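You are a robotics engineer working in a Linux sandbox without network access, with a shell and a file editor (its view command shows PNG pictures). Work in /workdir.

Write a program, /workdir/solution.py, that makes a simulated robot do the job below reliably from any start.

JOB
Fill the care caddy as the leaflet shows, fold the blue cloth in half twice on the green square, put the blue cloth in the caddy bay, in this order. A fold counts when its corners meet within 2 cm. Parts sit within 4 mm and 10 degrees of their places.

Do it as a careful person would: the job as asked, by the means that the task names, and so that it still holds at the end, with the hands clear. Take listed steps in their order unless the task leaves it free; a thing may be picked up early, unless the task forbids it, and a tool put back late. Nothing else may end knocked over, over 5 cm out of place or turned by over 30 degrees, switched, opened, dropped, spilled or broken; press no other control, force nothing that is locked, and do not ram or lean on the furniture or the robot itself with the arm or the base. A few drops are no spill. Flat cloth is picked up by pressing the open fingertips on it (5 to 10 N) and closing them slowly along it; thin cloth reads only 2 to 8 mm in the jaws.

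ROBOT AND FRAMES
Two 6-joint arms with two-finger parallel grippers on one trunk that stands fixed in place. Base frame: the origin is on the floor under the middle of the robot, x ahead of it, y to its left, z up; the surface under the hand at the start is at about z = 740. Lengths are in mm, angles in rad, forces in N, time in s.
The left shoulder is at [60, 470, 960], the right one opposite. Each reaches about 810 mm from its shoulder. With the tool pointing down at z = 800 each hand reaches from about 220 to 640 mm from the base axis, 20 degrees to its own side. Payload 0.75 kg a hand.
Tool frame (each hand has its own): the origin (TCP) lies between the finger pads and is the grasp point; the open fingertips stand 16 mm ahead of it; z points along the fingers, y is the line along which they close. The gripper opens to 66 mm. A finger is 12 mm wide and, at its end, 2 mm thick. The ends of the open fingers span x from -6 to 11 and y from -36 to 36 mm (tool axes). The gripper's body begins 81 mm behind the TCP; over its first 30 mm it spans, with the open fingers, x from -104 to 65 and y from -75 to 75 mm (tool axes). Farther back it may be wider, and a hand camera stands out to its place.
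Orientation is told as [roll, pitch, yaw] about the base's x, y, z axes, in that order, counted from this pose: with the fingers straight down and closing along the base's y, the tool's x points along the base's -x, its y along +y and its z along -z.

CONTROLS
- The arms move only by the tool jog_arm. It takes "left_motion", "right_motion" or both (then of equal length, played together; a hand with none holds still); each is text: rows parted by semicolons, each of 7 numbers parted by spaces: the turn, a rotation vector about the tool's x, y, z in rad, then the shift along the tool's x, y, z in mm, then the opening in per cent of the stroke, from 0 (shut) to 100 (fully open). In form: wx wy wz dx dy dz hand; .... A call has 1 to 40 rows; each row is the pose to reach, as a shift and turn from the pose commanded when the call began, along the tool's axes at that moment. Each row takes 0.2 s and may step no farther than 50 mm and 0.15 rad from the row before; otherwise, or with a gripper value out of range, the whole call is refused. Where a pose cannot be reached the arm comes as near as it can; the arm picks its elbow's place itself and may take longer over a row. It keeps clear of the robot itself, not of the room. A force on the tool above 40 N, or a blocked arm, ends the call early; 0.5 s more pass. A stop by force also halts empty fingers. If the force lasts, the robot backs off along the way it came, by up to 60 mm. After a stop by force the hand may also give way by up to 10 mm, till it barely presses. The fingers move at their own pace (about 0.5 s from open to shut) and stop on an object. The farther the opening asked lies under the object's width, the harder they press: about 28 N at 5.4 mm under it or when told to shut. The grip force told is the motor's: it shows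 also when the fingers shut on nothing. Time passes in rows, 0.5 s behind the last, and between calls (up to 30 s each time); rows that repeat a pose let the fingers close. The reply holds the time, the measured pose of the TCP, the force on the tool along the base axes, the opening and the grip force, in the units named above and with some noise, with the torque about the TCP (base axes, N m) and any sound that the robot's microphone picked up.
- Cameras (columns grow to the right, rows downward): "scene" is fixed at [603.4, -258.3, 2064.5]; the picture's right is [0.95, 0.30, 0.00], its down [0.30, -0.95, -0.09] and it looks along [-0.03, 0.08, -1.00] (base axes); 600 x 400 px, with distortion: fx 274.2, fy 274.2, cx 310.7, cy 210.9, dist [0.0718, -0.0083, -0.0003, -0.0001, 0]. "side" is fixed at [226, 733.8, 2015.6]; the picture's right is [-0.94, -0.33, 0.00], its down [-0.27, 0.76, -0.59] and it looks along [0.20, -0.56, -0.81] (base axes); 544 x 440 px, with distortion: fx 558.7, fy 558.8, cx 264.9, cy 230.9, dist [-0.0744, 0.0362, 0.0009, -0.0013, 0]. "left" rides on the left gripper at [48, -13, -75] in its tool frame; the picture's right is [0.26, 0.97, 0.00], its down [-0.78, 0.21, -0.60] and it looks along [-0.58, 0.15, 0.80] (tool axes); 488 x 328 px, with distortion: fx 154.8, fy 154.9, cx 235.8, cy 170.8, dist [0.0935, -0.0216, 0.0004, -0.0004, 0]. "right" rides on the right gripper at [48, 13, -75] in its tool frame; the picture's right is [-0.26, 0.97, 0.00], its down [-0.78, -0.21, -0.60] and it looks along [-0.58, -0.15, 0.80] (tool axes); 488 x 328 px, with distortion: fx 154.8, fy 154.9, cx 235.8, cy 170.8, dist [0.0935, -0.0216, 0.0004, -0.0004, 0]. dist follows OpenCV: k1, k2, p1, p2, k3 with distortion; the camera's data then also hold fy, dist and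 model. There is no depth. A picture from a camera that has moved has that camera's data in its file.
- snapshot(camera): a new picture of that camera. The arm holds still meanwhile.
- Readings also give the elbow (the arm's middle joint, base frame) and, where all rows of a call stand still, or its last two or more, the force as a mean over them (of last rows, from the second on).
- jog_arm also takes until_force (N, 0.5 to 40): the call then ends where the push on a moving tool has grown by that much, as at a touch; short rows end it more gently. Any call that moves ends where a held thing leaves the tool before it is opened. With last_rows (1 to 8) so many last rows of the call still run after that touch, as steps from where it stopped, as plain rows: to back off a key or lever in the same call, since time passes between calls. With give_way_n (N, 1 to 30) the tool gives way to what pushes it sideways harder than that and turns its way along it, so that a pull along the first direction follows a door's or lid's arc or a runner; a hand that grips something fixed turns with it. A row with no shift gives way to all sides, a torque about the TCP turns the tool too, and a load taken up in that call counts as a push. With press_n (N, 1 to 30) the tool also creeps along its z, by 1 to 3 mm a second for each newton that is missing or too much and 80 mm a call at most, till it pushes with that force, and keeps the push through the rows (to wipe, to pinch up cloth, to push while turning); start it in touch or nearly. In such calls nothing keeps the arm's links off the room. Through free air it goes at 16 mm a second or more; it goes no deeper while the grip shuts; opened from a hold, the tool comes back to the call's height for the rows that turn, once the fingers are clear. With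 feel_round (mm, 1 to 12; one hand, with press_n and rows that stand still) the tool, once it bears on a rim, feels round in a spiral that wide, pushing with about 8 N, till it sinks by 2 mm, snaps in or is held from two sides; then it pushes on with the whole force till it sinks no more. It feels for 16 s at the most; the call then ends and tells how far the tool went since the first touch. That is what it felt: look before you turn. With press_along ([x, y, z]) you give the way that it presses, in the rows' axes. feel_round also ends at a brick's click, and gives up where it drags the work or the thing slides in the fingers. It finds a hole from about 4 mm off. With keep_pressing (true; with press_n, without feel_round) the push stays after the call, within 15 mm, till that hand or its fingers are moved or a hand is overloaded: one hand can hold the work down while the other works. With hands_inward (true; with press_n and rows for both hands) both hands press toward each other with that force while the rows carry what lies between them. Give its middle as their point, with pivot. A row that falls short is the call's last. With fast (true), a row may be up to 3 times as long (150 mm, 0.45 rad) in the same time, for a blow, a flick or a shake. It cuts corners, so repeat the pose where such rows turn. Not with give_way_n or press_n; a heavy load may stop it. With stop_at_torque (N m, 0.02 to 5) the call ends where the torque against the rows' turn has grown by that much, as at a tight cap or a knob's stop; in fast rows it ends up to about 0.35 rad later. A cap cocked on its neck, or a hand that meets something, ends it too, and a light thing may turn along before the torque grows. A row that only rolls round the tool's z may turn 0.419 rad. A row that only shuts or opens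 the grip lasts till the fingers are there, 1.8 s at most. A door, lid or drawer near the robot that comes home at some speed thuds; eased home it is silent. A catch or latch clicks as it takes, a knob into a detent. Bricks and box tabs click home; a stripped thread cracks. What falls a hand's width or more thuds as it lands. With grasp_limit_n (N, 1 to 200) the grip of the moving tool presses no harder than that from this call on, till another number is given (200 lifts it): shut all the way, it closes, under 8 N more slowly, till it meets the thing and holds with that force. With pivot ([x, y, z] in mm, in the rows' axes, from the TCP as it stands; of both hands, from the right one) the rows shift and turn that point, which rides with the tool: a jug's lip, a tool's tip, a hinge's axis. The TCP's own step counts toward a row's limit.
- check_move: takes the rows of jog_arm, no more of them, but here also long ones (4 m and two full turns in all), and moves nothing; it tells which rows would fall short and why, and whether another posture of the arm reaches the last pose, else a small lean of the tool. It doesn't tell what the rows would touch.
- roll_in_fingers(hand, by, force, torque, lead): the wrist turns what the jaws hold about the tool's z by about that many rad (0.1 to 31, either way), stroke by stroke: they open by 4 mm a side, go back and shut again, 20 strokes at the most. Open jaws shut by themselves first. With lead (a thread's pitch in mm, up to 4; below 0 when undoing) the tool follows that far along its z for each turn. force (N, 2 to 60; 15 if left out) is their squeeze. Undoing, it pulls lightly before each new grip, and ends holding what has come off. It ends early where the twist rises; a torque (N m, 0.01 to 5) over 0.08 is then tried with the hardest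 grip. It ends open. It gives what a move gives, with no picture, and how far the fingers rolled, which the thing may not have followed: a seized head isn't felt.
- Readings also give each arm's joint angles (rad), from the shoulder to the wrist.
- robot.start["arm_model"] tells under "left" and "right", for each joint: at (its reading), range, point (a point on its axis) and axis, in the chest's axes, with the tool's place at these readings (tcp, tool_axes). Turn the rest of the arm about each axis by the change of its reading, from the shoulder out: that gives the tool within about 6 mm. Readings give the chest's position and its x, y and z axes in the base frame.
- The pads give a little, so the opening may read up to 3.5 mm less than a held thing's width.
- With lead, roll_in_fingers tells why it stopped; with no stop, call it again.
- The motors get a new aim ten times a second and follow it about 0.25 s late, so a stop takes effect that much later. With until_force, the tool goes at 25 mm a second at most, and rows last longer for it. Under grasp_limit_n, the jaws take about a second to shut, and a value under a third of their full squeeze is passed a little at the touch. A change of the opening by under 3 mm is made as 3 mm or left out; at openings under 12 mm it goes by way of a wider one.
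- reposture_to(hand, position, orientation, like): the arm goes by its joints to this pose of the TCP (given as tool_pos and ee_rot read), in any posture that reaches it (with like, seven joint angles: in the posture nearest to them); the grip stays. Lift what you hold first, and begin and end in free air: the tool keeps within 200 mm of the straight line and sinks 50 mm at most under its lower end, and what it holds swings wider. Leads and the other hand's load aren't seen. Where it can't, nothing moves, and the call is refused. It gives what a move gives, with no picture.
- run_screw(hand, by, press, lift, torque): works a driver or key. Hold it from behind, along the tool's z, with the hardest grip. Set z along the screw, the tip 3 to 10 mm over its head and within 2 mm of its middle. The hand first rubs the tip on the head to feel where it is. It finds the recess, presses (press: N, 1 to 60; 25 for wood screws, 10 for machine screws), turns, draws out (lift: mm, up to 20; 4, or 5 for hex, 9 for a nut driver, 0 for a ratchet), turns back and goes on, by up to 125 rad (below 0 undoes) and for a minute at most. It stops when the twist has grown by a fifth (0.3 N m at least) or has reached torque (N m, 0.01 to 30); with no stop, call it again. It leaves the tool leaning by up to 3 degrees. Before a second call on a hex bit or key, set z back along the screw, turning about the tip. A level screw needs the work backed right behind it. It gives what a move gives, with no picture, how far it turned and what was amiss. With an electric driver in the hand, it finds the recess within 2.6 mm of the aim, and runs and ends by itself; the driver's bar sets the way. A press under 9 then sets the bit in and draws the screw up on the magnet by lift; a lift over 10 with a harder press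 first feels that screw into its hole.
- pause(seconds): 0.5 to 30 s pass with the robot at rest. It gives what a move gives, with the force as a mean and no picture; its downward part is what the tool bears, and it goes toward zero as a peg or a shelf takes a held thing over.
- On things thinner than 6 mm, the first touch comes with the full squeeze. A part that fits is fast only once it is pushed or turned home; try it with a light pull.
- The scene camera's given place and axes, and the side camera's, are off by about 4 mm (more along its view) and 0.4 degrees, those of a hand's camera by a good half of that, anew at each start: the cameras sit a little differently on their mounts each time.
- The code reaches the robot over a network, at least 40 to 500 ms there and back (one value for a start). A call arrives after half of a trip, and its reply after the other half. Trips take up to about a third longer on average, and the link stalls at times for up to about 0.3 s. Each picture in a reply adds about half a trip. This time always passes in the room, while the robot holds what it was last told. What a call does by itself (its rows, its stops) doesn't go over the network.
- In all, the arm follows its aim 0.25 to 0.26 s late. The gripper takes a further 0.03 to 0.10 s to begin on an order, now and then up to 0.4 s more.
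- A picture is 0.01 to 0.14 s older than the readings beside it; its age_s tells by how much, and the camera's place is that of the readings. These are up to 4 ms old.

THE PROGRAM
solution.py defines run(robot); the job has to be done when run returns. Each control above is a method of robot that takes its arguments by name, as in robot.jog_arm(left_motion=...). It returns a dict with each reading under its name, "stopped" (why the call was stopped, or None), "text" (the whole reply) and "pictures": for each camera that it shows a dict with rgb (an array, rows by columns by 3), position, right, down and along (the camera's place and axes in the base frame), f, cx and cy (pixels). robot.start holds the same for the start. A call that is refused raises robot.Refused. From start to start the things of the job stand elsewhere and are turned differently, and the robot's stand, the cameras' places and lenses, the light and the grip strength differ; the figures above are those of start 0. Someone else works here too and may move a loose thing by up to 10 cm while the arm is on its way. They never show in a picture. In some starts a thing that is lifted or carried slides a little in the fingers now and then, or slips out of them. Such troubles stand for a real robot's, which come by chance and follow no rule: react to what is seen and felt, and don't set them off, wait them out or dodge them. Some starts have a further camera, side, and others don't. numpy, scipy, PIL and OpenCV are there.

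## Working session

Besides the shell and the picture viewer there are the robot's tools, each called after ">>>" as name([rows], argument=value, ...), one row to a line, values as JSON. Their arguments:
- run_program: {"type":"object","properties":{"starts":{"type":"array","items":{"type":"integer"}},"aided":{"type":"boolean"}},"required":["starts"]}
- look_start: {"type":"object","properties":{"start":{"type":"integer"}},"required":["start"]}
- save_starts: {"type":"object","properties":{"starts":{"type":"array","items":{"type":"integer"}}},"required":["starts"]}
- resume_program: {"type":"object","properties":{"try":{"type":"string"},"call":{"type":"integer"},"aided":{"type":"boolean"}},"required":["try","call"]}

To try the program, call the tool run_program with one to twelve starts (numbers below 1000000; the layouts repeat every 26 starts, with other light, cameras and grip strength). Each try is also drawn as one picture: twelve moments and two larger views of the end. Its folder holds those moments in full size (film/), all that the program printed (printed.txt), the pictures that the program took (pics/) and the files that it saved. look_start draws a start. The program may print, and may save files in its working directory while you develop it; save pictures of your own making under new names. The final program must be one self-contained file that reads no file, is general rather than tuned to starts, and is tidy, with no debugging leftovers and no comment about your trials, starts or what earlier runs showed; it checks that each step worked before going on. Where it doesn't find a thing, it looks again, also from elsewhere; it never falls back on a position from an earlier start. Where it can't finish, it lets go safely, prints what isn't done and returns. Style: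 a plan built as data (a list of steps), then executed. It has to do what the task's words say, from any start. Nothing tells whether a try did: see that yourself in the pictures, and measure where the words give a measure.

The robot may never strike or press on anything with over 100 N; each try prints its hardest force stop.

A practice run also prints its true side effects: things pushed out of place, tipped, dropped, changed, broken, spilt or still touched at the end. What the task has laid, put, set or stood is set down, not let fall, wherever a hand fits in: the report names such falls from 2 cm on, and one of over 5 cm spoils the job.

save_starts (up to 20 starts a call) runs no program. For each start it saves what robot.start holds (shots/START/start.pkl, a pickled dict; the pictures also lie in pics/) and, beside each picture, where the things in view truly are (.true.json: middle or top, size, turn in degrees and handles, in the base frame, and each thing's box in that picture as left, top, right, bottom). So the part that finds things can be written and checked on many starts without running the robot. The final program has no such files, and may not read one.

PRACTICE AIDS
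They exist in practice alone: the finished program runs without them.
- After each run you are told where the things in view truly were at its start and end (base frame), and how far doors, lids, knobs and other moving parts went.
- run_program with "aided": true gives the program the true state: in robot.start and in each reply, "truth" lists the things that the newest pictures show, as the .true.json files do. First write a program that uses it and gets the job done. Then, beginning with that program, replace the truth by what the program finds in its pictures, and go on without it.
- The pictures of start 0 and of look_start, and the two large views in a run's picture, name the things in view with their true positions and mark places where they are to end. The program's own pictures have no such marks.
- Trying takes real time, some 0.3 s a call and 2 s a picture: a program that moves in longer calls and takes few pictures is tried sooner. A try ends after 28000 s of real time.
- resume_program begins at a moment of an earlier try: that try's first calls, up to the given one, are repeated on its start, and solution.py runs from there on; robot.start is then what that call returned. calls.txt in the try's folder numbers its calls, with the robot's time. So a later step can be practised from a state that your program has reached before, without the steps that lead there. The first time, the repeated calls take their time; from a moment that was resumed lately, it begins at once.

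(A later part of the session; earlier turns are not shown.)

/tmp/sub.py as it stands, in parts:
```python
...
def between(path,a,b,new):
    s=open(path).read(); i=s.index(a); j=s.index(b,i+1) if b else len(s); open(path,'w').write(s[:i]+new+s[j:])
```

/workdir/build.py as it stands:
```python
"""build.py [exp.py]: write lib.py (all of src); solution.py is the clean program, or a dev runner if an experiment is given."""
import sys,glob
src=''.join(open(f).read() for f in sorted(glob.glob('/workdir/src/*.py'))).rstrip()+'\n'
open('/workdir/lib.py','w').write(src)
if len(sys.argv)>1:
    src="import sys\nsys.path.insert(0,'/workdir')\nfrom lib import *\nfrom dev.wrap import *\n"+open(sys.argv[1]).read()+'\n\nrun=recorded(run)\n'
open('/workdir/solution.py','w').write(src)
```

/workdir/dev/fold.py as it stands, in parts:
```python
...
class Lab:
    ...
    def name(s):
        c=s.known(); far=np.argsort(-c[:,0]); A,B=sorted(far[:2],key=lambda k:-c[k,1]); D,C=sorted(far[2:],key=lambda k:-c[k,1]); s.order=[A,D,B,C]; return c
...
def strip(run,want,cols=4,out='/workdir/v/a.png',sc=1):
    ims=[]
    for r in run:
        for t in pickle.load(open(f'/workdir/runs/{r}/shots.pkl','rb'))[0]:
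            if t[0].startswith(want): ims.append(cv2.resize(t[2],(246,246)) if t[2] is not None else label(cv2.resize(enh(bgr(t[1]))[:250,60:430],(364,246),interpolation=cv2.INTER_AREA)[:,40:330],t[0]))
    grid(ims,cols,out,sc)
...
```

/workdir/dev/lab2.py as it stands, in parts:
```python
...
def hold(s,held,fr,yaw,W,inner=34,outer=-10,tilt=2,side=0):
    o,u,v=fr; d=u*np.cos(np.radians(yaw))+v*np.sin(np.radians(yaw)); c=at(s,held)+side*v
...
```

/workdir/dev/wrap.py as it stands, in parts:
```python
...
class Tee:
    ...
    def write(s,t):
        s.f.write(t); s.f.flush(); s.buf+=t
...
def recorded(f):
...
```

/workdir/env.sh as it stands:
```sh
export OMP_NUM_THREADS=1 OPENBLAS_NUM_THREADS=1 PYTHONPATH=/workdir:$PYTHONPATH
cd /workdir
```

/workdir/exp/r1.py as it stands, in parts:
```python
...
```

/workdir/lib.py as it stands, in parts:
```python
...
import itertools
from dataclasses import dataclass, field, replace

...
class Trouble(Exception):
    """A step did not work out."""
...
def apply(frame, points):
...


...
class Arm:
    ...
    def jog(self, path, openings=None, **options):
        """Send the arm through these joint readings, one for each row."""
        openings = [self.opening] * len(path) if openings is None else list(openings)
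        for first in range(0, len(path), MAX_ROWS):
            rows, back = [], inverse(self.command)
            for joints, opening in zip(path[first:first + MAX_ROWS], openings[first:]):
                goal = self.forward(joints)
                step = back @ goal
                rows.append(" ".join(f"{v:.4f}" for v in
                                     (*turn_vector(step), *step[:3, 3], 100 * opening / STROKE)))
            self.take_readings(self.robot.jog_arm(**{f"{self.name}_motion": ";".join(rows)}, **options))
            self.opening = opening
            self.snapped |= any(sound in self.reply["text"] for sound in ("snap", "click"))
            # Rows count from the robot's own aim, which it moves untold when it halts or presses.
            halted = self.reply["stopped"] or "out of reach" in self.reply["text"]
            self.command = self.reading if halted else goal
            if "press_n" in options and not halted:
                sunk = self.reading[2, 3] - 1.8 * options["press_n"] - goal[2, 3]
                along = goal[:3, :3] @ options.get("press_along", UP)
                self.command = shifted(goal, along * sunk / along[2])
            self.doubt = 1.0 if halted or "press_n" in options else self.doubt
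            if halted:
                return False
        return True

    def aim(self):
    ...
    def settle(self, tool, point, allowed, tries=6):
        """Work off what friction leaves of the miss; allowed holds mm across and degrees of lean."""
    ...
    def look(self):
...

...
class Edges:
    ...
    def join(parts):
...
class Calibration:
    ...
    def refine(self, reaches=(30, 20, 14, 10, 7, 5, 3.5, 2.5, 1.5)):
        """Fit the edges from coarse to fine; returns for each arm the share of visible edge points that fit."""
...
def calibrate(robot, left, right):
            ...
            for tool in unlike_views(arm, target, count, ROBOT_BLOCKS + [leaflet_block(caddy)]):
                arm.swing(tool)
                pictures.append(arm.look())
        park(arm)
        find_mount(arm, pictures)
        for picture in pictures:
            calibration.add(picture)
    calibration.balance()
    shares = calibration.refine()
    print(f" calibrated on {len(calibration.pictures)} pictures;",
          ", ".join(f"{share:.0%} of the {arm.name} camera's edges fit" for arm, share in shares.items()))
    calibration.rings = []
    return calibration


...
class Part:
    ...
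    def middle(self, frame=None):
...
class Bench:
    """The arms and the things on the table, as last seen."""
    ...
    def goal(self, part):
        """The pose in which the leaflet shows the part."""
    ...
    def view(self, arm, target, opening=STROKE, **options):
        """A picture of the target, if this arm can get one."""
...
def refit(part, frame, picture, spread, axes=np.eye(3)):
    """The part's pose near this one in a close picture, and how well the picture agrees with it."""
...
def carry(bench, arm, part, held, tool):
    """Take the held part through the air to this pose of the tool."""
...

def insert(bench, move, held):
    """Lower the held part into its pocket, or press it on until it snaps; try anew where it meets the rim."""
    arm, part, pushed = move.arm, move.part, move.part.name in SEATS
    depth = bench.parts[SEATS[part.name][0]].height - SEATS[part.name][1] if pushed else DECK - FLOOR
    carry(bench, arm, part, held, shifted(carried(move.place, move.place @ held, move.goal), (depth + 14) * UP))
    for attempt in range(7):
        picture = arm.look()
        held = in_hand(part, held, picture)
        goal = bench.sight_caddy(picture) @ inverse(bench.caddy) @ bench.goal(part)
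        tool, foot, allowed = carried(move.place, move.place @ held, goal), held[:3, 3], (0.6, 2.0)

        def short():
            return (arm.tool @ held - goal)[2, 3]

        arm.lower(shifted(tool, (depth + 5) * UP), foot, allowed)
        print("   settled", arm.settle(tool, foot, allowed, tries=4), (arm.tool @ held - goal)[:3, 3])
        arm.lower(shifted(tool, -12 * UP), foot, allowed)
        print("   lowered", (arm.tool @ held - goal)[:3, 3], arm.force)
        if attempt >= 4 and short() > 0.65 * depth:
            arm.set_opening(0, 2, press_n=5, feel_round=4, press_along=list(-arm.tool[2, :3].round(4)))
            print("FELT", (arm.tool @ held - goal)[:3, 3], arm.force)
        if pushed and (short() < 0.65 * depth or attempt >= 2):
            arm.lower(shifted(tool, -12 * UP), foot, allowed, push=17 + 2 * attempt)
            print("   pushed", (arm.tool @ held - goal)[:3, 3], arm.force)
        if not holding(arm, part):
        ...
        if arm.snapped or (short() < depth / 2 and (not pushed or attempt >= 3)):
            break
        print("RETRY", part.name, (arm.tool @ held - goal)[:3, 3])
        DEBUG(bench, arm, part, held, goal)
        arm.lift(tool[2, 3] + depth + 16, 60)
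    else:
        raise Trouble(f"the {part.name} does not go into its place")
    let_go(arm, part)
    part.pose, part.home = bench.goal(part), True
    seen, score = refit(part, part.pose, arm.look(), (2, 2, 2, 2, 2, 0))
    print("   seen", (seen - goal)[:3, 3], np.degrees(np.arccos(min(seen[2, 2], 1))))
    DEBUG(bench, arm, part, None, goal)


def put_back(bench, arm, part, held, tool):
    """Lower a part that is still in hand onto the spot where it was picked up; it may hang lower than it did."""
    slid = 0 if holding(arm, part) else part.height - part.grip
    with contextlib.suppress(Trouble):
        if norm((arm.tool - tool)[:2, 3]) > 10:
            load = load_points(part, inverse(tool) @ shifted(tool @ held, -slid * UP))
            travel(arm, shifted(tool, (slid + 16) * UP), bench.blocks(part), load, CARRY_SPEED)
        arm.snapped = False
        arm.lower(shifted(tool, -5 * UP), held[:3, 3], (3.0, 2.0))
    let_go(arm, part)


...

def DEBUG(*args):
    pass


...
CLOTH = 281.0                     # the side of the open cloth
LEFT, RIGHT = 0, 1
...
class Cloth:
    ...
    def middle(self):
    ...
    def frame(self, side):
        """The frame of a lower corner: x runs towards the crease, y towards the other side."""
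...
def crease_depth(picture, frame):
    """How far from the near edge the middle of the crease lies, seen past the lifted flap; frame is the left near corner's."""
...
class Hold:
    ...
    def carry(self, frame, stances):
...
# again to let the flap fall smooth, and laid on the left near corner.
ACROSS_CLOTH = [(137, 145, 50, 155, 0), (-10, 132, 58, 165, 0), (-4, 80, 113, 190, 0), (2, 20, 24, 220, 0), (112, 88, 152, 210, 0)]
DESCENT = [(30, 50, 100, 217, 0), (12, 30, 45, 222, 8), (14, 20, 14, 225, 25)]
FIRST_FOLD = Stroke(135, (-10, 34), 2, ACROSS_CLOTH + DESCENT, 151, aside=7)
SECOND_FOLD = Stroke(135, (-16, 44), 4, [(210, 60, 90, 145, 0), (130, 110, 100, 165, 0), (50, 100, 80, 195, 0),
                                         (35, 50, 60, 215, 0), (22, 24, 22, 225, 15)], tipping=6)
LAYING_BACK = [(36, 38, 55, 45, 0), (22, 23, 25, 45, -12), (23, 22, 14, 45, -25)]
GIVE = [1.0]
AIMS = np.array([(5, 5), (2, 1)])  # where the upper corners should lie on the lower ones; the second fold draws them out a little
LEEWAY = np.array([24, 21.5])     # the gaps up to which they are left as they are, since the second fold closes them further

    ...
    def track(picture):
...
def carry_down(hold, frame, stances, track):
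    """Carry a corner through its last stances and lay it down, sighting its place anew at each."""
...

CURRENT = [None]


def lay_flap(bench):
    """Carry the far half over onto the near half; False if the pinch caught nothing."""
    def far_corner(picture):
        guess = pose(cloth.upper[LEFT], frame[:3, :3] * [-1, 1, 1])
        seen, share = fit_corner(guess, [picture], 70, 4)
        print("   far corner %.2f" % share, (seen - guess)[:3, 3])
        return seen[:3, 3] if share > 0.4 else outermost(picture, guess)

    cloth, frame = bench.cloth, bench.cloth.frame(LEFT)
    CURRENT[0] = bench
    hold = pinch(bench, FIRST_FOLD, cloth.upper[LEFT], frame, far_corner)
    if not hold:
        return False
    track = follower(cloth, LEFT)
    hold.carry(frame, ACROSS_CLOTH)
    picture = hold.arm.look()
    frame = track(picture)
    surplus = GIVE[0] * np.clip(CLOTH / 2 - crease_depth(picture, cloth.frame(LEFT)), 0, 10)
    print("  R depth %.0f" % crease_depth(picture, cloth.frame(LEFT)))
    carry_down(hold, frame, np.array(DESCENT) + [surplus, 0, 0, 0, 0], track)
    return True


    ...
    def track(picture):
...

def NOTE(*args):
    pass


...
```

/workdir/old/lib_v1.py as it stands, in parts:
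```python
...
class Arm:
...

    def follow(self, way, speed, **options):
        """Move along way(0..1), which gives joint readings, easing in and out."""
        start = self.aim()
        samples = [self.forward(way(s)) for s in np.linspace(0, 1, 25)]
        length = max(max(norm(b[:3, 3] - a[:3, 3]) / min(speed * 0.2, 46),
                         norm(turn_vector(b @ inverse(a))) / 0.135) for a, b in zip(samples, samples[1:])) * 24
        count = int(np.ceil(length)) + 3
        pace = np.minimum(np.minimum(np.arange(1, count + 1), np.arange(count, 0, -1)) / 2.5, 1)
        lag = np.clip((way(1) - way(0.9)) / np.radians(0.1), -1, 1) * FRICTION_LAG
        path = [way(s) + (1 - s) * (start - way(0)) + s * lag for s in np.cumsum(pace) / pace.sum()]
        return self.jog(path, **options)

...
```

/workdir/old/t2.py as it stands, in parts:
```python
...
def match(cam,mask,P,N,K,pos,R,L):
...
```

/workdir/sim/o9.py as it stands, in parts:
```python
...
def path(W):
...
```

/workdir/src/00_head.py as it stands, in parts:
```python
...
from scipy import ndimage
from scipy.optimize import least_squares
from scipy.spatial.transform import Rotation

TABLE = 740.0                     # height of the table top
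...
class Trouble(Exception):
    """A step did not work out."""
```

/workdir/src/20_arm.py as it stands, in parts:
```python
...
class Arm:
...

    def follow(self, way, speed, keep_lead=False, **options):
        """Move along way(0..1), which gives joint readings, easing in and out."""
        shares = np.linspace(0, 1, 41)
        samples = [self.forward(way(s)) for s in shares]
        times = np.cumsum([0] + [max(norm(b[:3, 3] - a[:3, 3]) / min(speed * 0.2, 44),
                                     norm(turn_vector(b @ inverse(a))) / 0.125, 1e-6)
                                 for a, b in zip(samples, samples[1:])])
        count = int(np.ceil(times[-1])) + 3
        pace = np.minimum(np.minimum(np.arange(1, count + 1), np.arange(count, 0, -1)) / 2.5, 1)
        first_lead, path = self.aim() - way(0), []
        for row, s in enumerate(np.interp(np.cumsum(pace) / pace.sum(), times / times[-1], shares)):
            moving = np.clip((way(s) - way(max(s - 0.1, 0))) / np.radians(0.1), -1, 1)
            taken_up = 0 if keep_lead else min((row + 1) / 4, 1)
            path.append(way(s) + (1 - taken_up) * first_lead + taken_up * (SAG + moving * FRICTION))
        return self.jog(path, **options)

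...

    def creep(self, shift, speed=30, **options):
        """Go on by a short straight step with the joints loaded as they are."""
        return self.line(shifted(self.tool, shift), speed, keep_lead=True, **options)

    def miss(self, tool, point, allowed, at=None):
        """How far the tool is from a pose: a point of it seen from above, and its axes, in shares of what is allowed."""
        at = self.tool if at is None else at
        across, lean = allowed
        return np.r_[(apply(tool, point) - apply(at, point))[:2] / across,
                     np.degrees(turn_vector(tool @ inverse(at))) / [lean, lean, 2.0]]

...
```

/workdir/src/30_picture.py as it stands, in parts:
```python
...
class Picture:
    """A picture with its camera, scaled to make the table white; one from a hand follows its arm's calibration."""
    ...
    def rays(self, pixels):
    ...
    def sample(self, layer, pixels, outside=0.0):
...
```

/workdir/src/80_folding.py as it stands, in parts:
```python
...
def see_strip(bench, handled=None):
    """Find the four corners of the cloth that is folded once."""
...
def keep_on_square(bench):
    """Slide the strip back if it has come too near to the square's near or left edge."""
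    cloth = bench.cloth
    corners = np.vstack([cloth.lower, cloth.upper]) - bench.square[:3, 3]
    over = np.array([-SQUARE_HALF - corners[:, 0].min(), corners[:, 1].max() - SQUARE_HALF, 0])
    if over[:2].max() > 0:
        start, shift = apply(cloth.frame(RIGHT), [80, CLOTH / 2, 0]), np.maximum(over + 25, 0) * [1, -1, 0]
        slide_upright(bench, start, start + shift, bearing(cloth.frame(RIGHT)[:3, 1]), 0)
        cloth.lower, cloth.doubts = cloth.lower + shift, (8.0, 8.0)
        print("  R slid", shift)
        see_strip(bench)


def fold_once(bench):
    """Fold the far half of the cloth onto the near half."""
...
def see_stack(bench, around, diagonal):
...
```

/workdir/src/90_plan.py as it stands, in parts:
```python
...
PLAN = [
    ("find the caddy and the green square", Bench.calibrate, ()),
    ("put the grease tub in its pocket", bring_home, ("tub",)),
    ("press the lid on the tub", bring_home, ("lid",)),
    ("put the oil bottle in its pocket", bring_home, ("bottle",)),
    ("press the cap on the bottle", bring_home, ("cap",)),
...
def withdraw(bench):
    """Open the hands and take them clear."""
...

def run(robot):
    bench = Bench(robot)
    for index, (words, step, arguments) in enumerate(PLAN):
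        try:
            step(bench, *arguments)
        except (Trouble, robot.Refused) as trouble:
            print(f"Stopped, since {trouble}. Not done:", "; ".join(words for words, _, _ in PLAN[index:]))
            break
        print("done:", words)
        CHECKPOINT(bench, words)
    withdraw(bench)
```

```bash
cd /workdir && . env.sh && cat /tmp/r1.py | head -40; for n in 124 125 126 127; do python /tmp/r1.py $n; done
```

```text
import glob,re,sys
for d in sorted(glob.glob('/workdir/runs/%s_*'%sys.argv[1]),key=lambda r:int(r.split('start')[1])):
    t=open(d+'/full.txt').read(); v=re.search(r'variant (\d+)',t); out=[d.split('start')[1],'V'+(v.group(1) if v else '')]
    for l in t.split('\n'):
        for pat,f in ((r'pull B5 (\S+)','B5%s'),(r'pinch width (\S+)','w%s'),(r'strip true (A \S+ B \S+) .*DC (\d+) top (\d+) \S+ yaw (\S+)','| %s DC%s top%s y%s'),(r'R fix (\S)','FIX%s'),(r'R (lost\S*)','%s')):
            m=re.search(pat,l)
            if m: out.append(f%m.groups())
        m=re.search(r'stack spread (\d+)/\d+ DCAB (\S+)',l)
        if m:
            D,C,A,B=eval(m.group(2)); out.append('=> %s AD[%d,%d] mid[%d,%d]'%(m.group(1),A[0]-D[0],A[1]-D[1],(A[0]+D[0])/2,(A[1]+D[1])/2))
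        if l.startswith('Stopped') or 'Error' in l: out.append(l[:70])
    print(' '.join(out))
1282 V w2.7 => 18 AD[8,-13] mid[-8,-5]
1326 V w1.8 | A [-5,11] B [-2,-9] DC280 top19 y-0 w2.5 => 20 AD[-18,8] mid[-2,6] w3.6 => 24 AD[-21,11] mid[-6,2] => 19 AD[-8,10] mid[4,1] => 22 AD[-19,12] mid[-2,0]
1327 V w1.9 | A [-5,7] B [-1,-4] DC281 top18 y6 w3.2 => 11 AD[-10,4] mid[0,0] w4.8 => 9 AD[-6,6] mid[1,-1] => 13 AD[-10,2] mid[-1,-3]
1328 V w2.0 | A [-5,7] B [-9,-16] DC271 top18 y1 w3.1 => 20 AD[-14,2] mid[-1,-1] w4.7 => 22 AD[-22,0] mid[7,0] => 22 AD[-22,2] mid[6,-3]
1329 V w1.9 | A [12,0] B [7,2] DC279 top16 y2 w2.7 => 18 AD[5,-9] mid[9,-4] w6.1 => 18 AD[8,-8] mid[8,-5]
1331 V w2.1 | A [21,1] B [10,3] DC282 top17 y9 w3.2 => 14 AD[12,-6] mid[0,5] w3.9 => 20 AD[20,0] mid[-4,6] => 21 AD[20,-6] mid[-3,5]
1332 V w2.2 | A [-6,7] B [-12,-5] DC281 top20 y0 w2.5 => 17 AD[-14,6] mid[-3,3] w6.5 => 16 AD[-11,2] mid[-3,3] Stopped, since the cloth does not lie within the bay. Not done: put th
1334 V w2.2 | A [3,11] B [3,-1] DC282 top19 y1 w3.0 => 10 AD[-10,2] mid[-2,-3] w4.8 => 18 AD[-10,0] mid[-9,-10] => 20 AD[-4,-2] mid[-12,-7]
1335 V w1.8 | A [0,6] B [-9,-4] DC279 top19 y0 w2.4 => 15 AD[-14,4] mid[-2,-2] w4.2 => 29 AD[-20,2] mid[-7,-7] => 18 AD[-16,3] mid[0,-8]
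1338 V w2.3 | A [5,11] B [-1,-9] DC280 top19 y-1 w2.8 => 11 AD[-6,8] mid[5,0] w6.2 => 16 AD[-6,8] mid[5,-3]
1340 V w2.0 | A [19,4] B [13,1] DC278 top18 y9 w2.4 => 16 AD[10,-3] mid[5,3] w5.8 => 14 AD[12,-4] mid[2,4] => 18 AD[15,-6] mid[2,-1]
1344 V w1.8 | A [23,5] B [-3,1] DC281 top39 y3 w3.1 => 7 AD[4,-4] mid[0,4] w3.1 => 11 AD[9,2] mid[1,7] => 10 AD[6,-2] mid[1,9]
1345 V w2.2 | A [24,10] B [1,-2] DC281 top32 y-4 FIXA w1.9 | A [2,14] B [1,-3] DC267 top19 y-5 w2.5 => 9 AD[-2,8] mid[-1,2] w6.1 => 9 AD[-3,6] mid[-1,5] Stopped, since the cloth does not lie within the bay. Not done: put th
1357 V1 w1.9 B5[-5,-20]pre140 B5[-1,-16]d129 B5[-5,71]more146 B5[-6,70]then150 | A [-28,51] B [-6,71] DC281 top43 y-2 w2.2 lost | A [-31,42] B [-7,71] DC272 top42 y-4 w3.0 lost | A [-17,73] B [-4,72] DC255 top37 y-6 w3.3 => 137 AD[-38,-58] mid[11,-84]
1359 V1 w2.0 B5[20,-26]pre140 B5[17,-12]d146 | A [-2,14] B [17,-12] DC281 top19 y-0 w2.0 => 53 AD[-16,4] mid[39,12]
1360 V1 w1.8 B5[17,-18]pre140 B5[14,-2]d147 | A [17,5] B [11,-1] DC281 top17 y7 | A [18,5] B [11,-1] DC281 top17 y7 w2.4 => 15 AD[6,-11] mid[-5,-7]
1376 V1 w2.0 B5[11,-21]pre140 B5[6,1]d145 | A [2,11] B [6,-1] DC282 top18 y1 w2.3 => 10 AD[-7,0] mid[3,4]
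1383 V2 w1.8 B5[-1,-21]pre140 B5[0,-17]d132 B5[-3,33]more150 B5[-3,34]then148 | A [-27,42] B [-4,34] DC282 top43 y-2 w1.7 lost | A [-21,24] B [-6,34] DC270 top40 y-3 w1.8 lost | A [0,19] B [-5,34] DC270 top35 y-2 w2.4 => 33 AD[-8,12] mid[0,2]
1385 V2 w1.9 B5[6,-19]pre140 B5[4,-1]d139 | A [-1,10] B [4,-4] DC282 top18 y1 w2.6 lost | A [1,4] B [3,-3] DC269 top18 y-1 w2.6 => 14 AD[-6,0] mid[7,-6]
1386 V2 w2.0 B5[-4,-16]pre140 B5[-2,-10]d131 B5[-7,51]more149 B5[-8,51]then147 | A [4,13] B [-9,51] DC282 top44 y0 w2.2 => 52 AD[-22,7] mid[-3,4]
1402 V2 w1.9 B5[-2,-17]pre140 B5[0,1]d139 | A [1,5] B [0,-3] DC281 top19 y3 w2.2 => 22 AD[-12,4] mid[12,10]
1409 V0 w1.8 B5[0,-24]pre140 B5[2,-16]d130 B5[-2,38]more146 B5[-2,38]then146 | A [6,20] B [-4,38] DC281 top48 y-2 w2.0 => 42 AD[-9,-1] mid[31,4]
1411 V0 w2.0 B5[-3,-20]pre140 B5[-1,-20]d132 B5[0,30]more150 B5[2,37]then150 | A [-20,36] B [2,37] DC280 top44 y-1 w3.6 lost | A [-22,25] B [0,36] DC270 top40 y-4 w2.4 => 39 AD[-32,23] mid[-8,-6]
1412 V0 w2.2 B5[21,-21]pre144 B5[16,-3]d147 | A [20,5] B [15,-1] DC279 top19 y8 | A [20,5] B [15,0] DC281 top19 y8 w2.5 => 17 AD[14,-3] mid[3,0]
1428 V0 w1.9 B5[9,-16]pre140 B5[6,2]d143 | A [18,1] B [4,2] DC282 top17 y8 w2.3 => 18 AD[16,-7] mid[0,7]
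1435 V w1.9 B5[8,2,3]d147 | A [17,1] B [8,1] DC281 top17 y5 w2.6 => 15 AD[7,-3] mid[6,5]
1437 V w2.0 B5[0,-12,9]d133 B5[0,-2,5]m136 | A [17,11] B [0,-3] DC281 top38 y-1 w4.1 => 21 AD[-5,-3] mid[6,15]
1447 V
1454 V w2.1 B5[-2,-15,12]d131 B5[-1,-12,15]m132 B5[-1,7,8]m138 | A [18,6] B [-2,5] DC282 top30 y1 w3.5 => 13 AD[0,-1] mid[6,9]
1461 V w2.0 B5[1,-15,11]d132 B5[1,-6,8]m134 | A [20,8] B [0,-2] DC280 top33 y-2 w2.7 => 11 AD[1,-7] mid[-7,-2]
1463 V w1.8 B5[-14,-10,16]d131 B5[-13,-8,21]m131 B5[-12,-8,23]m131 B5[-22,25,10]m131 | A [47,2] B [-23,25] DC282 top37 y-0 | A [54,1] B [-22,24] DC281 top35 y-0 w5.3 => 53 AD[17,-32] mid[-13,14]
1473 V
1480 V w1.7 B5[2,4,3]d144 | A [2,8] B [2,1] DC282 top19 y3 w3.4 => 8 AD[-6,3] mid[4,2]
1487 V w1.4 B5[5,6,3]d144 | A [19,-1] B [4,5] DC282 top17 y4 w2.9 => 12 AD[8,-8] mid[5,6]
1489 V w1.6 B5[10,4,3]d149 | A [23,3] B [10,4] DC281 top18 y10 | A [22,3] B [11,4] DC281 top18 y10 w2.2 => 18 AD[18,-4] mid[-3,3]
1499 V
1506 V w1.8 B5[-6,-13,13]d131 B5[-9,3,11]m131 | A [17,0] B [-10,3] DC280 top40 y2 w2.9 => 15 AD[-4,-14] mid[-2,3]
```

```bash
cd /workdir && . env.sh && cp -r src old/src_ctx22 && python - <<'EOF'
from dev.sub import *
import re,glob
F='src/80_folding.py'
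sub(F,"(-4, 80, 113, 190, 0)","(-4, 80, 125, 190, 0)")
sub(F,"DESCENT = [","TAUT = (113.3, 85.4, 155.3, 210, 0)    # a little higher still, for a crease that has stayed too near\nDESCENT = [")
sub(F,"(22, 24, 22, 225, 15)","(21.5, 22.5, 22, 225, 15)")
sub(F,"GIVE = [1.0]\n","")
sub(F,"LEEWAY = np.array([24, 21.5])     #","LEEWAY = np.array([26, 21.5])     #")
between(F,"    frame = track(picture)\n    surplus","    return True\n",
'''    place, shortfall = track(picture), CLOTH / 2 - crease_depth(picture, cloth.frame(LEFT))
    print("  R depth %.0f" % (CLOTH / 2 - shortfall))  #dev
    if shortfall > 3.5:
        hold.carry(frame, [TAUT])
    carry_down(hold, place, np.array(DESCENT) + [np.clip(shortfall, 0, 10), 0, 0, 0, 0], track)
''')
sub(F,"CURRENT = [None]\n\n\n","")
between(F,"\n\ndef NOTE(*args)",None,"")
F='src/65_filling.py'
between(F,"\n\ndef DEBUG(*args)",None,"")
sub(F,'''        print("   settled", arm.settle(tool, foot, allowed, tries=4), (arm.tool @ held - goal)[:3, 3])\n''','''        arm.settle(tool, foot, allowed, tries=4)\n''')
between(F,"    part.pose, part.home = bench.goal(part), True\n","\n\ndef put_back",
'''    part.pose = bench.goal(part)
    part.home = shows_in_place(part, [arm.look()]) or shows_in_place(part, bench.view(arm, part.middle()))
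    if not part.home:
        raise Trouble(f"the {part.name} does not show in its place")
''')
sub(F,"def insert(bench, move, held):",'''def shows_in_place(part, pictures):
    return any(refit(part, part.pose, picture, (2, 2, 2, 2, 2, 0))[1] > 0.1 for picture in pictures)


def insert(bench, move, held):''')
sub('src/00_head.py',"dataclass, field, replace","dataclass, field")
sub('src/40_calibration.py','''    shares = calibration.refine()
    print(f" calibrated on {len(calibration.pictures)} pictures;",
          ", ".join(f"{share:.0%} of the {arm.name} camera's edges fit" for arm, share in shares.items()))
''','''    shares = calibration.refine()
    print(" calibrated", len(calibration.pictures), list(shares.values()))  #dev
''')
for f in sorted(glob.glob('src/*.py')):
    out=[]
    for l in open(f).read().split('\n'):
        if re.match(r'\s+DEBUG\(',l): continue
        if re.match(r'\s+(print\(f?"( |RETRY|FELT)|NOTE\(|CHECKPOINT\(|REPORT\(|CURRENT\[0\] =)',l) and not l.endswith('#dev'): l+='  #dev'
        out.append(l)
    open(f,'w').write('\n'.join(out))
open('src/99_dev.py','w').write('''

CURRENT = [None]
def NOTE(*args): pass
def CHECKPOINT(*args): pass
def REPORT(*args): pass
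''')
open('build.py','w').write('''"""build.py [exp.py]: write lib.py (all of src); solution.py is the clean program, or a dev runner if an experiment is given."""
import sys,glob
files=sorted(glob.glob('/workdir/src/*.py'))
def joined(fs): return '\\n\\n\\n'.join(open(f).read().strip('\\n') for f in fs)+'\\n'
open('/workdir/lib.py','w').write(joined(files))
clean=''.join(l for l in joined([f for f in files if '99_dev' not in f]).splitlines(True) if not l.rstrip().endswith('#dev'))
open('/workdir/clean.py','w').write(clean)
src=clean
if len(sys.argv)>1:
    src="import sys\\nsys.path.insert(0,'/workdir')\\nfrom lib import *\\nfrom dev.wrap import *\\n"+open(sys.argv[1]).read()+'\\n\\nrun=recorded(run)\\n'
open('/workdir/solution.py','w').write(src)
''')
EOF
python build.py; grep -n "print(" solution.py; grep -n "replace(\|copy\.\|DEBUG\|NOTE\|CHECKPOINT\|REPORT\|CURRENT\|#dev" solution.py; wc solution.py; cat src/30_picture.py | head -100; sed -n 1,180p src/40_calibration.py
```

```text
1508:            print(f"the {part.name} lies the other way round")
2118:        print("the corners of the first fold do not meet")
2155:        print("the second fold did not come out square")
2230:            print(f"looking again, since {trouble}")
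2252:            print(f"looking again, since {trouble}")
2287:            print(f"Stopped, since {trouble}. Not done:", "; ".join(words for words, _, _ in PLAN[index:]))
2289:        print("done:", words)
718:    blur = copy.copy(pictures[0])
  2290  13931 111668 solution.py
# ---------------------------------------------------------------- pictures

def camera_pose(data):
    u, _, vt = np.linalg.svd(np.array([data["right"], data["down"], data["along"]], float).T)
    return pose(data["position"], u @ vt)


def white_of(rgb):
    """How a camera renders the light grey of the table, judged from the pale things in one picture."""
    pixels = rgb.reshape(-1, 3)[::5].astype(np.float32)
    bright, dim = pixels.max(1), pixels.min(1)
    pale = (bright - dim < 0.25 * bright) & (bright < 253)
    if pale.sum() < 200:
        return np.full(3, max(np.percentile(bright, 90), 60), np.float32)
    cast = np.median(pixels[pale & (dim >= np.percentile(dim[pale], 75))], 0)
    return np.float32(cast / cast.mean() * max(np.percentile(dim, 94), 120))


class Picture:
    """A picture with its camera, scaled to make the table white; one from a hand follows its arm's calibration."""

    def __init__(self, data, arm=None):
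        self.focal = np.array([data["f"], data.get("fy", data["f"])], float)
        self.centre = np.array([data["cx"], data["cy"]], float) - 0.5
        self.dist = np.array(data.get("dist", np.zeros(5)), float)
        self.camera = camera_pose(data)
        self.arm = arm
        self.raw = data["rgb"]
        self.size = self.raw.shape[:2]
        if arm:
            self.reading, self.joints, self.width = self.camera @ inverse(arm.told_mount), arm.joints, arm.width
            self.update()
        else:
            self.hidden, self.rgb = np.zeros(self.size, np.uint8), self.raw / white_of(self.raw)

    def update(self):
        self.tool = self.arm.corrected(self.reading, self.joints)
        self.camera = self.tool @ self.arm.true_mount()
        self.hidden, self.rgb = finger_mask(self), self.raw / self.arm.white

    @property
    def eye(self):
        return self.camera[:3, 3]

    def pixels(self, points, camera=None):
        local = apply(inverse(self.camera if camera is None else camera), points)
        depth = np.maximum(local[..., 2], 0.05 * np.hypot(local[..., 0], local[..., 1]) + 1e-6)
        x, y = local[..., 0] / depth, local[..., 1] / depth
        k1, k2, p1, p2, k3 = self.dist
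        r2 = np.minimum(x * x + y * y, 3.6)
        gain = 1 + r2 * (k1 + r2 * (k2 + r2 * k3))
        bent = np.stack([x * gain + 2 * p1 * x * y + p2 * (r2 + 2 * x * x),
                         y * gain + p1 * (r2 + 2 * y * y) + 2 * p2 * x * y], -1)
        return bent * self.focal + self.centre

    def rays(self, pixels):
        flat = (np.asarray(pixels, float).reshape(-1, 2) - self.centre) / self.focal
        flat = cv2.undistortPointsIter(flat[:, None], np.eye(3), self.dist, None, None, (3, 30, 1e-9))[:, 0]
        return unit(np.c_[flat, np.ones(len(flat))] @ self.camera[:3, :3].T)

    def on_plane(self, pixels, z):
        rays = self.rays(pixels)
        return self.eye + rays * (z - self.eye[2]) / np.minimum(rays[:, 2:], -1e-3)

    def sample(self, layer, pixels, outside=0.0):
        flat = pixels.reshape(-1, 2).astype(np.float32)
        count = len(flat)
        flat = np.resize(flat, (count // 1024 + 1, 1024, 2))
        values = cv2.remap(layer, flat, None, cv2.INTER_LINEAR, borderValue=(outside,) * 4)
        return values.reshape(-1, *layer.shape[2:])[:count].reshape(pixels.shape[:-1] + layer.shape[2:])

    def shows(self, pixels):
        return self.sample(self.hidden, pixels, 255) == 0

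    def find_edges(self, edges, reach):
        """Look across each expected edge for the place where its colour signal falls off."""
        at = self.pixels(edges.points)
        along = self.pixels(edges.points + 0.1 * edges.tangents) - at
        across = unit(np.c_[-along[:, 1], along[:, 0]])
        across *= np.sign(np.sum(across * (self.pixels(edges.points + 0.1 * edges.normals) - at), 1))[:, None]
        steps = np.arange(-reach - 1.5, reach + 1.51, 0.25)
        probes = at[:, None] + across[:, None] * steps[:, None]
        signal = np.einsum("nsc,nc->ns", self.sample(self.rgb, probes), edges.colours[:, :3])
        signal = np.maximum(signal + edges.colours[:, 3:], -0.03)
        fall = ndimage.gaussian_filter1d(signal[:, :-8] - signal[:, 8:], 1.5, axis=1)
        steps, rows = steps[4:-4], np.arange(len(at))
        peaks = np.zeros(fall.shape, bool)
        peaks[:, 1:-1] = (fall[:, 1:-1] >= fall[:, :-2]) & (fall[:, 1:-1] > fall[:, 2:])
        best = np.argmax(fall * peaks * np.exp(-0.5 * (steps / reach) ** 2), 1).clip(1, len(steps) - 2)
        before, peak, after = (fall[rows, best + k] for k in (-1, 0, 1))
        offset = steps[best] + 0.25 * np.clip(0.5 * (before - after) / np.minimum(before - 2 * peak + after, -1e-6), -1, 1)
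        visible = self.shows(probes[:, ::3]).all(1)
        return EdgeHits(at + across * offset[:, None], across, visible, visible & peaks[rows, best] & (peak > 0.035))


@dataclass
class Edges:
    """Points on expected edges; each one's colour signal is higher behind its normal than ahead of it."""
    points: np.ndarray
    tangents: np.ndarray
# ---------------------------------------------------------------- caddy, green square and calibration

CADDY_HALF = (95.0, 150.0)        # in the caddy's frame the bay lies towards -y, the pockets towards +y
HOLES = {"tub": (45.0, 117.8, 23.5), "bottle": (-45.0, 117.8, 17.25),           # x, y, radius
         "red": (60.0, 61.2, 11.25), "yellow": (0.0, 61.2, 11.25), "purple": (-60.0, 61.2, 11.25)}
RING_COLOURS = ("red", "yellow", "purple")
RING_RADIUS = 16.0
BAY_CENTRE, BAY_HALF = np.array([0.0, -55.0, 0.0]), 90.0
SQUARE_HALF = 300.0
SQUARE_EDGES = rectangle(SQUARE_HALF, SQUARE_HALF, "green", 15)


def caddy_edges(eye, holes=HOLES):
    """The caddy's edges in its own frame, without those whose near wall would blur them."""
    parts = []
    for name, (x, y, radius) in ((name, HOLES[name]) for name in holes):
        if name in RING_COLOURS:
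            hole = rim((x, y, 0), radius, name)
            parts += [rim((x, y, 0), RING_RADIUS, name),
                      Edges(hole.points, hole.tangents, -hole.normals, hole.colours)]
        else:
            parts.append(rim((x, y, 0), radius, "dark", 32))
    outline = rectangle(*CADDY_HALF, "dark", 10)
    facing = np.sum((eye - outline.points) * outline.normals, 1) > 0
    return Edges.join(parts + [outline.only(~facing)])


def leaflet_block(caddy):
    """The room behind the caddy, where the leaflet leans."""
    foot = caddy @ pose([CADDY_HALF[0] + 20, -70, TABLE - DECK], turn([0, np.radians(27), 0]))
    return Block(foot @ pose([100, 0, 150]), (100, 350, 150))


def table_grid(x_range, y_range, step, z):
    x, y = np.meshgrid(np.arange(*x_range, step), np.arange(*y_range, step), indexing="ij")
    return np.stack([x, y, np.full(x.shape, z)], -1)


def find_caddy(picture):
    """The caddy's pose from its three coloured rings, with a score, as this picture alone shows it."""
    step = 2.0
    grid = table_grid((200, 900), (-300, 550), step, DECK)
    pixels = picture.pixels(grid)
    rgb = picture.sample(picture.rgb, pixels) * picture.shows(pixels)[..., None]
    distance = np.hypot(*np.mgrid[-12:13, -12:13]) * step
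    on, inside, outside = (np.float32(m / m.sum()) for m in
                           (abs(distance - 13.6) < 2.6, distance < 7, abs(distance - 22) < 2.5))
    dark = np.clip((0.85 - cv2.filter2D(rgb.min(2), -1, outside)) * 4, 0, 1)
    peaks = {}
    for colour in RING_COLOURS:
        signal = signal_of(rgb, colour).clip(0)
        ring, core, surround = (cv2.filter2D(signal, -1, kernel) for kernel in (on, inside, outside))
        score = (ring - np.maximum(core, surround)) * dark
        found = np.argwhere((score == ndimage.maximum_filter(score, 9)) & (score > 0.015))
        peaks[colour] = sorted(((score[i, j], *grid[i, j]) for i, j in found), reverse=True)[:6]
    best = 0.0, None
    for triple in itertools.product(*peaks.values()):
        scores, (red, yellow, purple) = np.array(triple)[:, 0], np.array(triple)[:, 1:]
        score = np.prod(scores) ** (1 / 3)
        if 95 < norm(red - purple) < 150 and norm(yellow - (red + purple) / 2) < 6 and score > best[0]:
            yaw = np.radians(bearing(red - purple))
            centre = yellow - turn([0, 0, yaw]) @ [*HOLES["yellow"][:2], 0]
            best = score, (flat_pose(*centre[:2], yaw, DECK), picture.pixels(np.array([red, yellow, purple])))
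    return best


def best_square(evidence, grid, half):
    """The pose of the square that covers most of the evidence on a grid, and the mean of what it covers."""
    step = grid[1, 0, 0] - grid[0, 0, 0]
    count = int(1.45 * half / step)
    offsets = np.stack(np.mgrid[-count:count + 1, -count:count + 1], -1) * step
    best = None, 0.0
    for yaw in np.radians(np.arange(-44, 45, 2)):
        kernel = np.float32(np.abs(offsets @ turn([0, 0, yaw])[:2, :2]).max(2) < half)
        score = cv2.filter2D(np.float32(evidence), -1, kernel / kernel.sum(), borderType=cv2.BORDER_CONSTANT)
        if score.max() > best[1]:
            best = flat_pose(*grid.reshape(-1, 3)[score.argmax(), :2], yaw), score.max()
    return best


def find_square(pictures):
    """The green square's pose: where a square of its size covers most green and least else."""
    grid, green = table_grid((0, 1200), (-1300, 200), 5.0, TABLE), 0
    for picture in pictures:
        pixels = picture.pixels(grid)
        rgb = picture.sample(picture.rgb, pixels)
        seen = picture.shows(pixels) & (rgb.max(2) > 0.3) & (signal_of(rgb, "blue") < 0.15)
        green += np.where(signal_of(rgb, "green") > 0.18 * rgb.max(2), 1, -1) * seen
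    square, score = best_square(green, grid, SQUARE_HALF)
    return square if score > 0.4 else None


def find_mount(arm, pictures):
    """Correct the camera's place on the hand by where the open fingers show in its pictures."""
    outlines = []
    for side in (-1, 1):
        for start, end, normal in (((7.8, 2.8, 16), (17.0, 20.9, -28), (1, 0.5, 0)),
                                   ((-0.7, -0.2, 16), (-16.3, 4.1, -28), (-0.3, -1, 0))):
            points = (np.linspace(start, end, 45)[12:] + [0, pictures[0].width / 2, 0]) * [1, side, 1]
            outlines.append(Edges.of(points, unit(points[1] - points[0]), np.multiply(normal, [1, side, 1]), "dark"))
    blur = copy.copy(pictures[0])
    blur.rgb, blur.hidden, blur.camera = np.mean([p.rgb for p in pictures], 0), 0 * blur.hidden, arm.mount
    hand, _ = fit(lambda eye: Edges.join(outlines), np.eye(4), [blur], (2.5, 2, 4, 0.1, 0.1, 0.1), (12, 8, 5, 3, 2))
    arm.mount = inverse(hand) @ arm.mount


ERROR_SCALE = np.r_[np.radians([2, 1, 1, 5, 3, 3]), 5, 5, 1.0, 0.5, 0.5, 0.5, np.radians([0.25] * 3)]


class Calibration:
    """Finds the errors of both arms' readings together with the places of the caddy and the square."""

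    def __init__(self, arms, caddy, square):
        self.arms, self.guesses = arms, (caddy, square)
        self.pictures, self.rings = [], []
        self.values = np.zeros(15 * len(arms) + 6)

    def unpack(self, values):
        errors = {arm: values[15 * k:15 * k + 15] * ERROR_SCALE for k, arm in enumerate(self.arms)}
        marks = [guess @ flat_pose(15 * x, 15 * y, 0.04 * yaw, 0)
                 for guess, (x, y, yaw) in zip(self.guesses, values[-6:].reshape(2, 3))]
        return errors, marks

    def add(self, picture):
        """Take in a picture; its rings, where they show, give the first rough correction."""
        picture.update()
        self.pictures.append(picture)
        score, found = find_caddy(picture)
        if score > 0.06 and norm(found[0][:3, 3] - self.guesses[0][:3, 3]) < 120:
            centres = [[*HOLES[colour][:2], 0] for colour in RING_COLOURS]
            self.rings.append((picture, 0, centres, lambda at: 3 * (at - found[1]).ravel()))
            self.solve(self.rings, 3.0)

    def refine(self, reaches=(30, 20, 14, 10, 7, 5, 3.5, 2.5, 1.5)):
        """Fit the edges from coarse to fine; returns for each arm the share of visible edge points that fit."""
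        for reach in reaches:
            terms, fitting = [], {arm: [] for arm in self.arms}
            for picture in self.pictures:
                caddy, square = self.unpack(self.values)[1]
                marks = [(1, square, SQUARE_EDGES)]
                if reach < 15:
                    marks.append((0, caddy, caddy_edges(apply(inverse(caddy), picture.eye), HOLES if reach < 6 else ())))
                for index, mark, edges in marks:
                    edges = edges.only(np.linalg.norm(apply(mark, edges.points) - picture.eye, axis=1) < 650)
                    if len(edges.points):
                        hits = picture.find_edges(edges.moved(mark), reach)
                        terms.append((picture, index, edges.points, hits.misses))
                        good = np.sum(np.abs(hits.misses(picture.pixels(apply(mark, edges.points)))) < 0.8)
                        fitting[picture.arm].append((good, hits.visible.sum()))
            self.solve(terms + self.rings * (reach > 3), reach / 4, rounds=2)
        return {arm: good / max(visible, 1) for arm in self.arms for good, visible in [np.sum(fitting[arm], 0)]}

    def balance(self):
        """Take each camera's white from the table beside the caddy."""
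        points = apply(self.caddy, table_grid((-220, -110), (-120, 150), 8, TABLE - DECK).reshape(-1, 3))
        for arm in self.arms:
            seen = np.vstack([p.sample(p.raw, p.pixels(points))[p.shows(p.pixels(points))]
                              for p in self.pictures if p.arm is arm]).astype(np.float32)
            if len(seen) > 200:
                arm.white = np.median(seen[seen.min(1) >= np.percentile(seen.min(1), 50)], 0)
        for picture in self.pictures:
            picture.update()

    def solve(self, terms, tolerance, rounds=3):
        def misses(values):
            errors, marks = self.unpack(values)
            cameras = {p: p.arm.corrected(p.reading, p.joints, errors[p.arm]) @ p.arm.true_mount(errors[p.arm])
                       for p in {term[0] for term in terms}}
            return np.concatenate([measure(picture.pixels(apply(marks[index], points), cameras[picture]))
                                   for picture, index, points, measure in terms])

        self.values = descend(misses, self.values, tolerance, rounds)
        errors, (self.caddy, self.square) = self.unpack(self.values)
        for arm in self.arms:
            arm.errors = errors[arm]
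        for picture in self.pictures:
            picture.update()


TRAVEL = TABLE + 170              # at this height of the tool everything on the table is passed over
```

```bash
cd /workdir && . env.sh && cat runs/1[0-2]*/full.txt | grep "calibrated on" | sed -E 's/.*on ([0-9]+) pictures; ([0-9]+)%.*, ([0-9]+)%.*/\1 \2 \3/' | python -c "
import sys,numpy as np
v=np.loadtxt(sys.stdin); print(len(v)); print(np.sort(v,0)[:8].T, np.median(v,0))"; sed -n 180,262p src/40_calibration.py | head -60
```

```text
288
[[17. 17. 17. 17. 17. 17. 17. 17.]
 [66. 67. 67. 68. 68. 69. 69. 70.]
 [59. 62. 63. 63. 64. 64. 64. 64.]] [17. 84. 75.]
TRAVEL = TABLE + 170              # at this height of the tool everything on the table is passed over


def views(arm, target, blocks, spins, gazes, heights):
    """Poses from which the hand's camera looks down on the target, gaze degrees beside the tool's axis."""
    for swing, tilt, spin, gaze, height in itertools.product((-25, 0, 25), (-20, -5, 10, 25, 40), spins, gazes, heights):
        tool = tool_pose((0, 0, 0), arm.heading_to(target) + swing, tilt, spin)
        sight = tool[:3, :3] @ turn([0, -np.radians(gaze), 0])[:, 2]
        eye = apply(tool, arm.mount[:3, 3])
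        tool = shifted(tool, target - (target[2] - height - eye[2]) / min(sight[2], -0.01) * sight - eye)
        joints = arm.joints_for(tool)
        if (sight[2] < -0.6 and tool[0, 3] > 290 and arm.slack(tool) > 5 and abs(joints[3]) < 1.25
                and clearance(apply(tool, np.vstack([HAND_POINTS, [0, 0, FINGERTIP]])), blocks) > 45):
            yield tool, joints, sight


def unlike_views(arm, target, count, blocks):
    """Some views of the target from postures as unlike as can be."""
    options = [(joints * [4, 2, 2, 2, 1.5, 1], tool) for tool, joints, _ in
               views(arm, target, blocks, range(-120, 121, 30), (5, 28), (TRAVEL, TRAVEL + 70))]
    chosen = sorted(options, key=lambda option: abs(option[0][3]) + abs(option[0][5]))[:1]
    while 0 < len(chosen) < min(count, len(options)):
        chosen.append(max(options, key=lambda option: min(norm(option[0] - c[0]) for c in chosen)))
    return [tool for _, tool in sorted(chosen, key=lambda option: option[0][5])]


def best_view(arm, target, blocks, height=TRAVEL + 30, sight=(0.2, 0, -1), gazes=(15,)):
    """The view of the target that comes nearest to the wanted line of sight, if there is any."""
    options = [(np.degrees(np.arccos(min(has @ unit(sight), 1))) + 8 * abs(joints[3]) + 5 * abs(joints[5]), tool)
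               for tool, joints, has in views(arm, target, blocks, range(-90, 91, 30), gazes, (height,))]
    return min(options, key=lambda option: option[0])[1] if options else None


def park(arm):
    """Lift the hand and take it aside, out of the other's way."""
    rise(arm)
    heading = 0 if arm.name == "left" else -25
    arm.swing(tool_pose(arm.shoulder + 290 * level(heading) + [0, 0, 40], heading))


def rise(arm, height=TRAVEL):
    if arm.tool[2, 3] < height - 15:
        arm.lift(height)


def calibrate(robot, left, right):
    """Look at the caddy and the square from many sides until the arms' errors are known."""
    pictures = [Picture(data, {"left": left, "right": right}.get(name))
                for name, data in robot.start["pictures"].items()]
    park(right)
    caddy = square = None
    for y in (200, 50, 350, -50, None):
        score, found = max(map(find_caddy, pictures), key=lambda result: result[0])
        caddy = found[0] if score > 0.08 else None
        square = find_square(pictures)
        if y is None or (caddy is not None and square is not None):
            break
        left.swing(tool_pose([380, y, TRAVEL + 70], -20))
        pictures += [left.look(), right.look(), Picture(robot.snapshot(camera="scene")["pictures"]["scene"])]
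    if caddy is None or square is None:
```

```bash
cd /workdir && . env.sh && python - <<'EOF'
from dev.sub import *
sub('src/40_calibration.py','''    shares = calibration.refine()
    print(" calibrated", len(calibration.pictures), list(shares.values()))  #dev
    calibration.rings = []
''','''    if not any(min(calibration.refine().values()) > 0.35 for _ in range(2)):
        raise Trouble("the pictures of the caddy and the green square do not agree")
''')
sub('src/00_head.py','''    """A step did not work out."""
''','''    """A step did not work out."""


class Flaw(Exception):
    """A step was carried out but did not come out well; the job can go on."""
''')
F='src/80_folding.py'
sub(F,'''        print("the corners of the first fold do not meet")''','''        raise Flaw("the corners do not meet")''')
sub(F,'''        print("the second fold did not come out square")''','''        raise Flaw("the folded cloth is not square")''')
sub(F,'''        see_strip(bench)
    see_stack(bench, apply(place''','''        see_strip(bench)
    else:
        raise Trouble("the fingers do not hold both layers of the cloth")
    see_stack(bench, apply(place''')
F='src/90_plan.py'
between(F,"def run(robot):",None,'''def run(robot):
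    bench, undone = Bench(robot), [words for words, _, _ in PLAN]
    try:
        for words, step, arguments in PLAN:
            try:
                step(bench, *arguments)
                undone.remove(words)
            except Flaw as flaw:
                print(f"going on, although {flaw}")
            CHECKPOINT(bench, words)  #dev
    except (Trouble, robot.Refused) as trouble:
        print(f"stopping, since {trouble}")
    finally:
        print("Not done: " + "; ".join(undone) if undone else "All steps are done.")
        withdraw(bench)
''')
EOF
python build.py && python - <<'EOF'
import ast,sys
s=open('/workdir/solution.py').read(); t=ast.parse(s)
names=[n.id for n in ast.walk(t) if isinstance(n,ast.Name) and isinstance(n.ctx,ast.Load)]+[n.attr for n in ast.walk(t) if isinstance(n,ast.Attribute) and isinstance(n.ctx,ast.Load)]
for n in ast.walk(t):
    if isinstance(n,(ast.FunctionDef,ast.ClassDef)) and n.name not in names and not n.name.startswith('__'): print('unused def',n.name)
for n in t.body:
    if isinstance(n,ast.Assign):
        for x in ast.walk(n):
            if isinstance(x,ast.Name) and isinstance(x.ctx,ast.Store) and x.id not in names: print('unused const',x.id)
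    if isinstance(n,(ast.Import,ast.ImportFrom)):
        for a in n.names:
            if (a.asname or a.name) not in names: print('unused import',a.name)
for f in ast.walk(t):
    if isinstance(f,ast.FunctionDef):
        loads={x.id for x in ast.walk(f) if isinstance(x,ast.Name) and isinstance(x.ctx,ast.Load)}
        st={x.id for x in ast.walk(f) if isinstance(x,ast.Name) and isinstance(x.ctx,ast.Store)}|{a.arg for a in f.args.args}
        u=st-loads-{'_','self'}
        if u: print('unused local',f.name,u)
print(max(map(len,s.split('\n'))), sum(len(l)>130 for l in s.split('\n')))
exec(compile(s,'x','exec'),{'__name__':'__main__'})
EOF
```

```text
unused def creep
unused def on_plane
unused import least_squares
135 9
```

```bash
cd /workdir && . env.sh && grep -n "rays\|keep_lead" solution.py; python - <<'EOF'
from dev.sub import *
F='src/20_arm.py'
between(F,"    def creep(","    def miss(","")
sub(F,"def follow(self, way, speed, keep_lead=False, **options):","def follow(self, way, speed, **options):")
sub(F,"taken_up = 0 if keep_lead else min((row + 1) / 4, 1)","taken_up = min((row + 1) / 4, 1)")
F='src/30_picture.py'
s=open(F).read(); i=s.index("    def rays("); j=s.index("    def sample("); keep=s[i:j]
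between(F,"    def rays(","    def sample(","")
open('src/99_dev.py','a').write("from scipy.optimize import least_squares\nclass _P:\n"+keep+"Picture.rays,Picture.on_plane=_P.rays,_P.on_plane\n")
sub('src/00_head.py',"from scipy.optimize import least_squares\n","")
EOF
python build.py; grep -n "rays\|keep_lead\|least_squares" solution.py; python -c "import solution, lib"; awk 'length>126{print FILENAME": "FNR": "length}' solution.py | wc -l
```

```text
259:    def follow(self, way, speed, keep_lead=False, **options):
271:            taken_up = 0 if keep_lead else min((row + 1) / 4, 1)
302:        return self.line(shifted(self.tool, shift), speed, keep_lead=True, **options)
482:    def rays(self, pixels):
488:        rays = self.rays(pixels)
489:        return self.eye + rays * (z - self.eye[2]) / np.minimum(rays[:, 2:], -1e-3)
538:        return Edges(*(np.vstack(arrays) for arrays in zip(*(vars(part).values() for part in parts))))
524:        return Edges(*(np.vstack(arrays) for arrays in zip(*(vars(part).values() for part in parts))))
24
```

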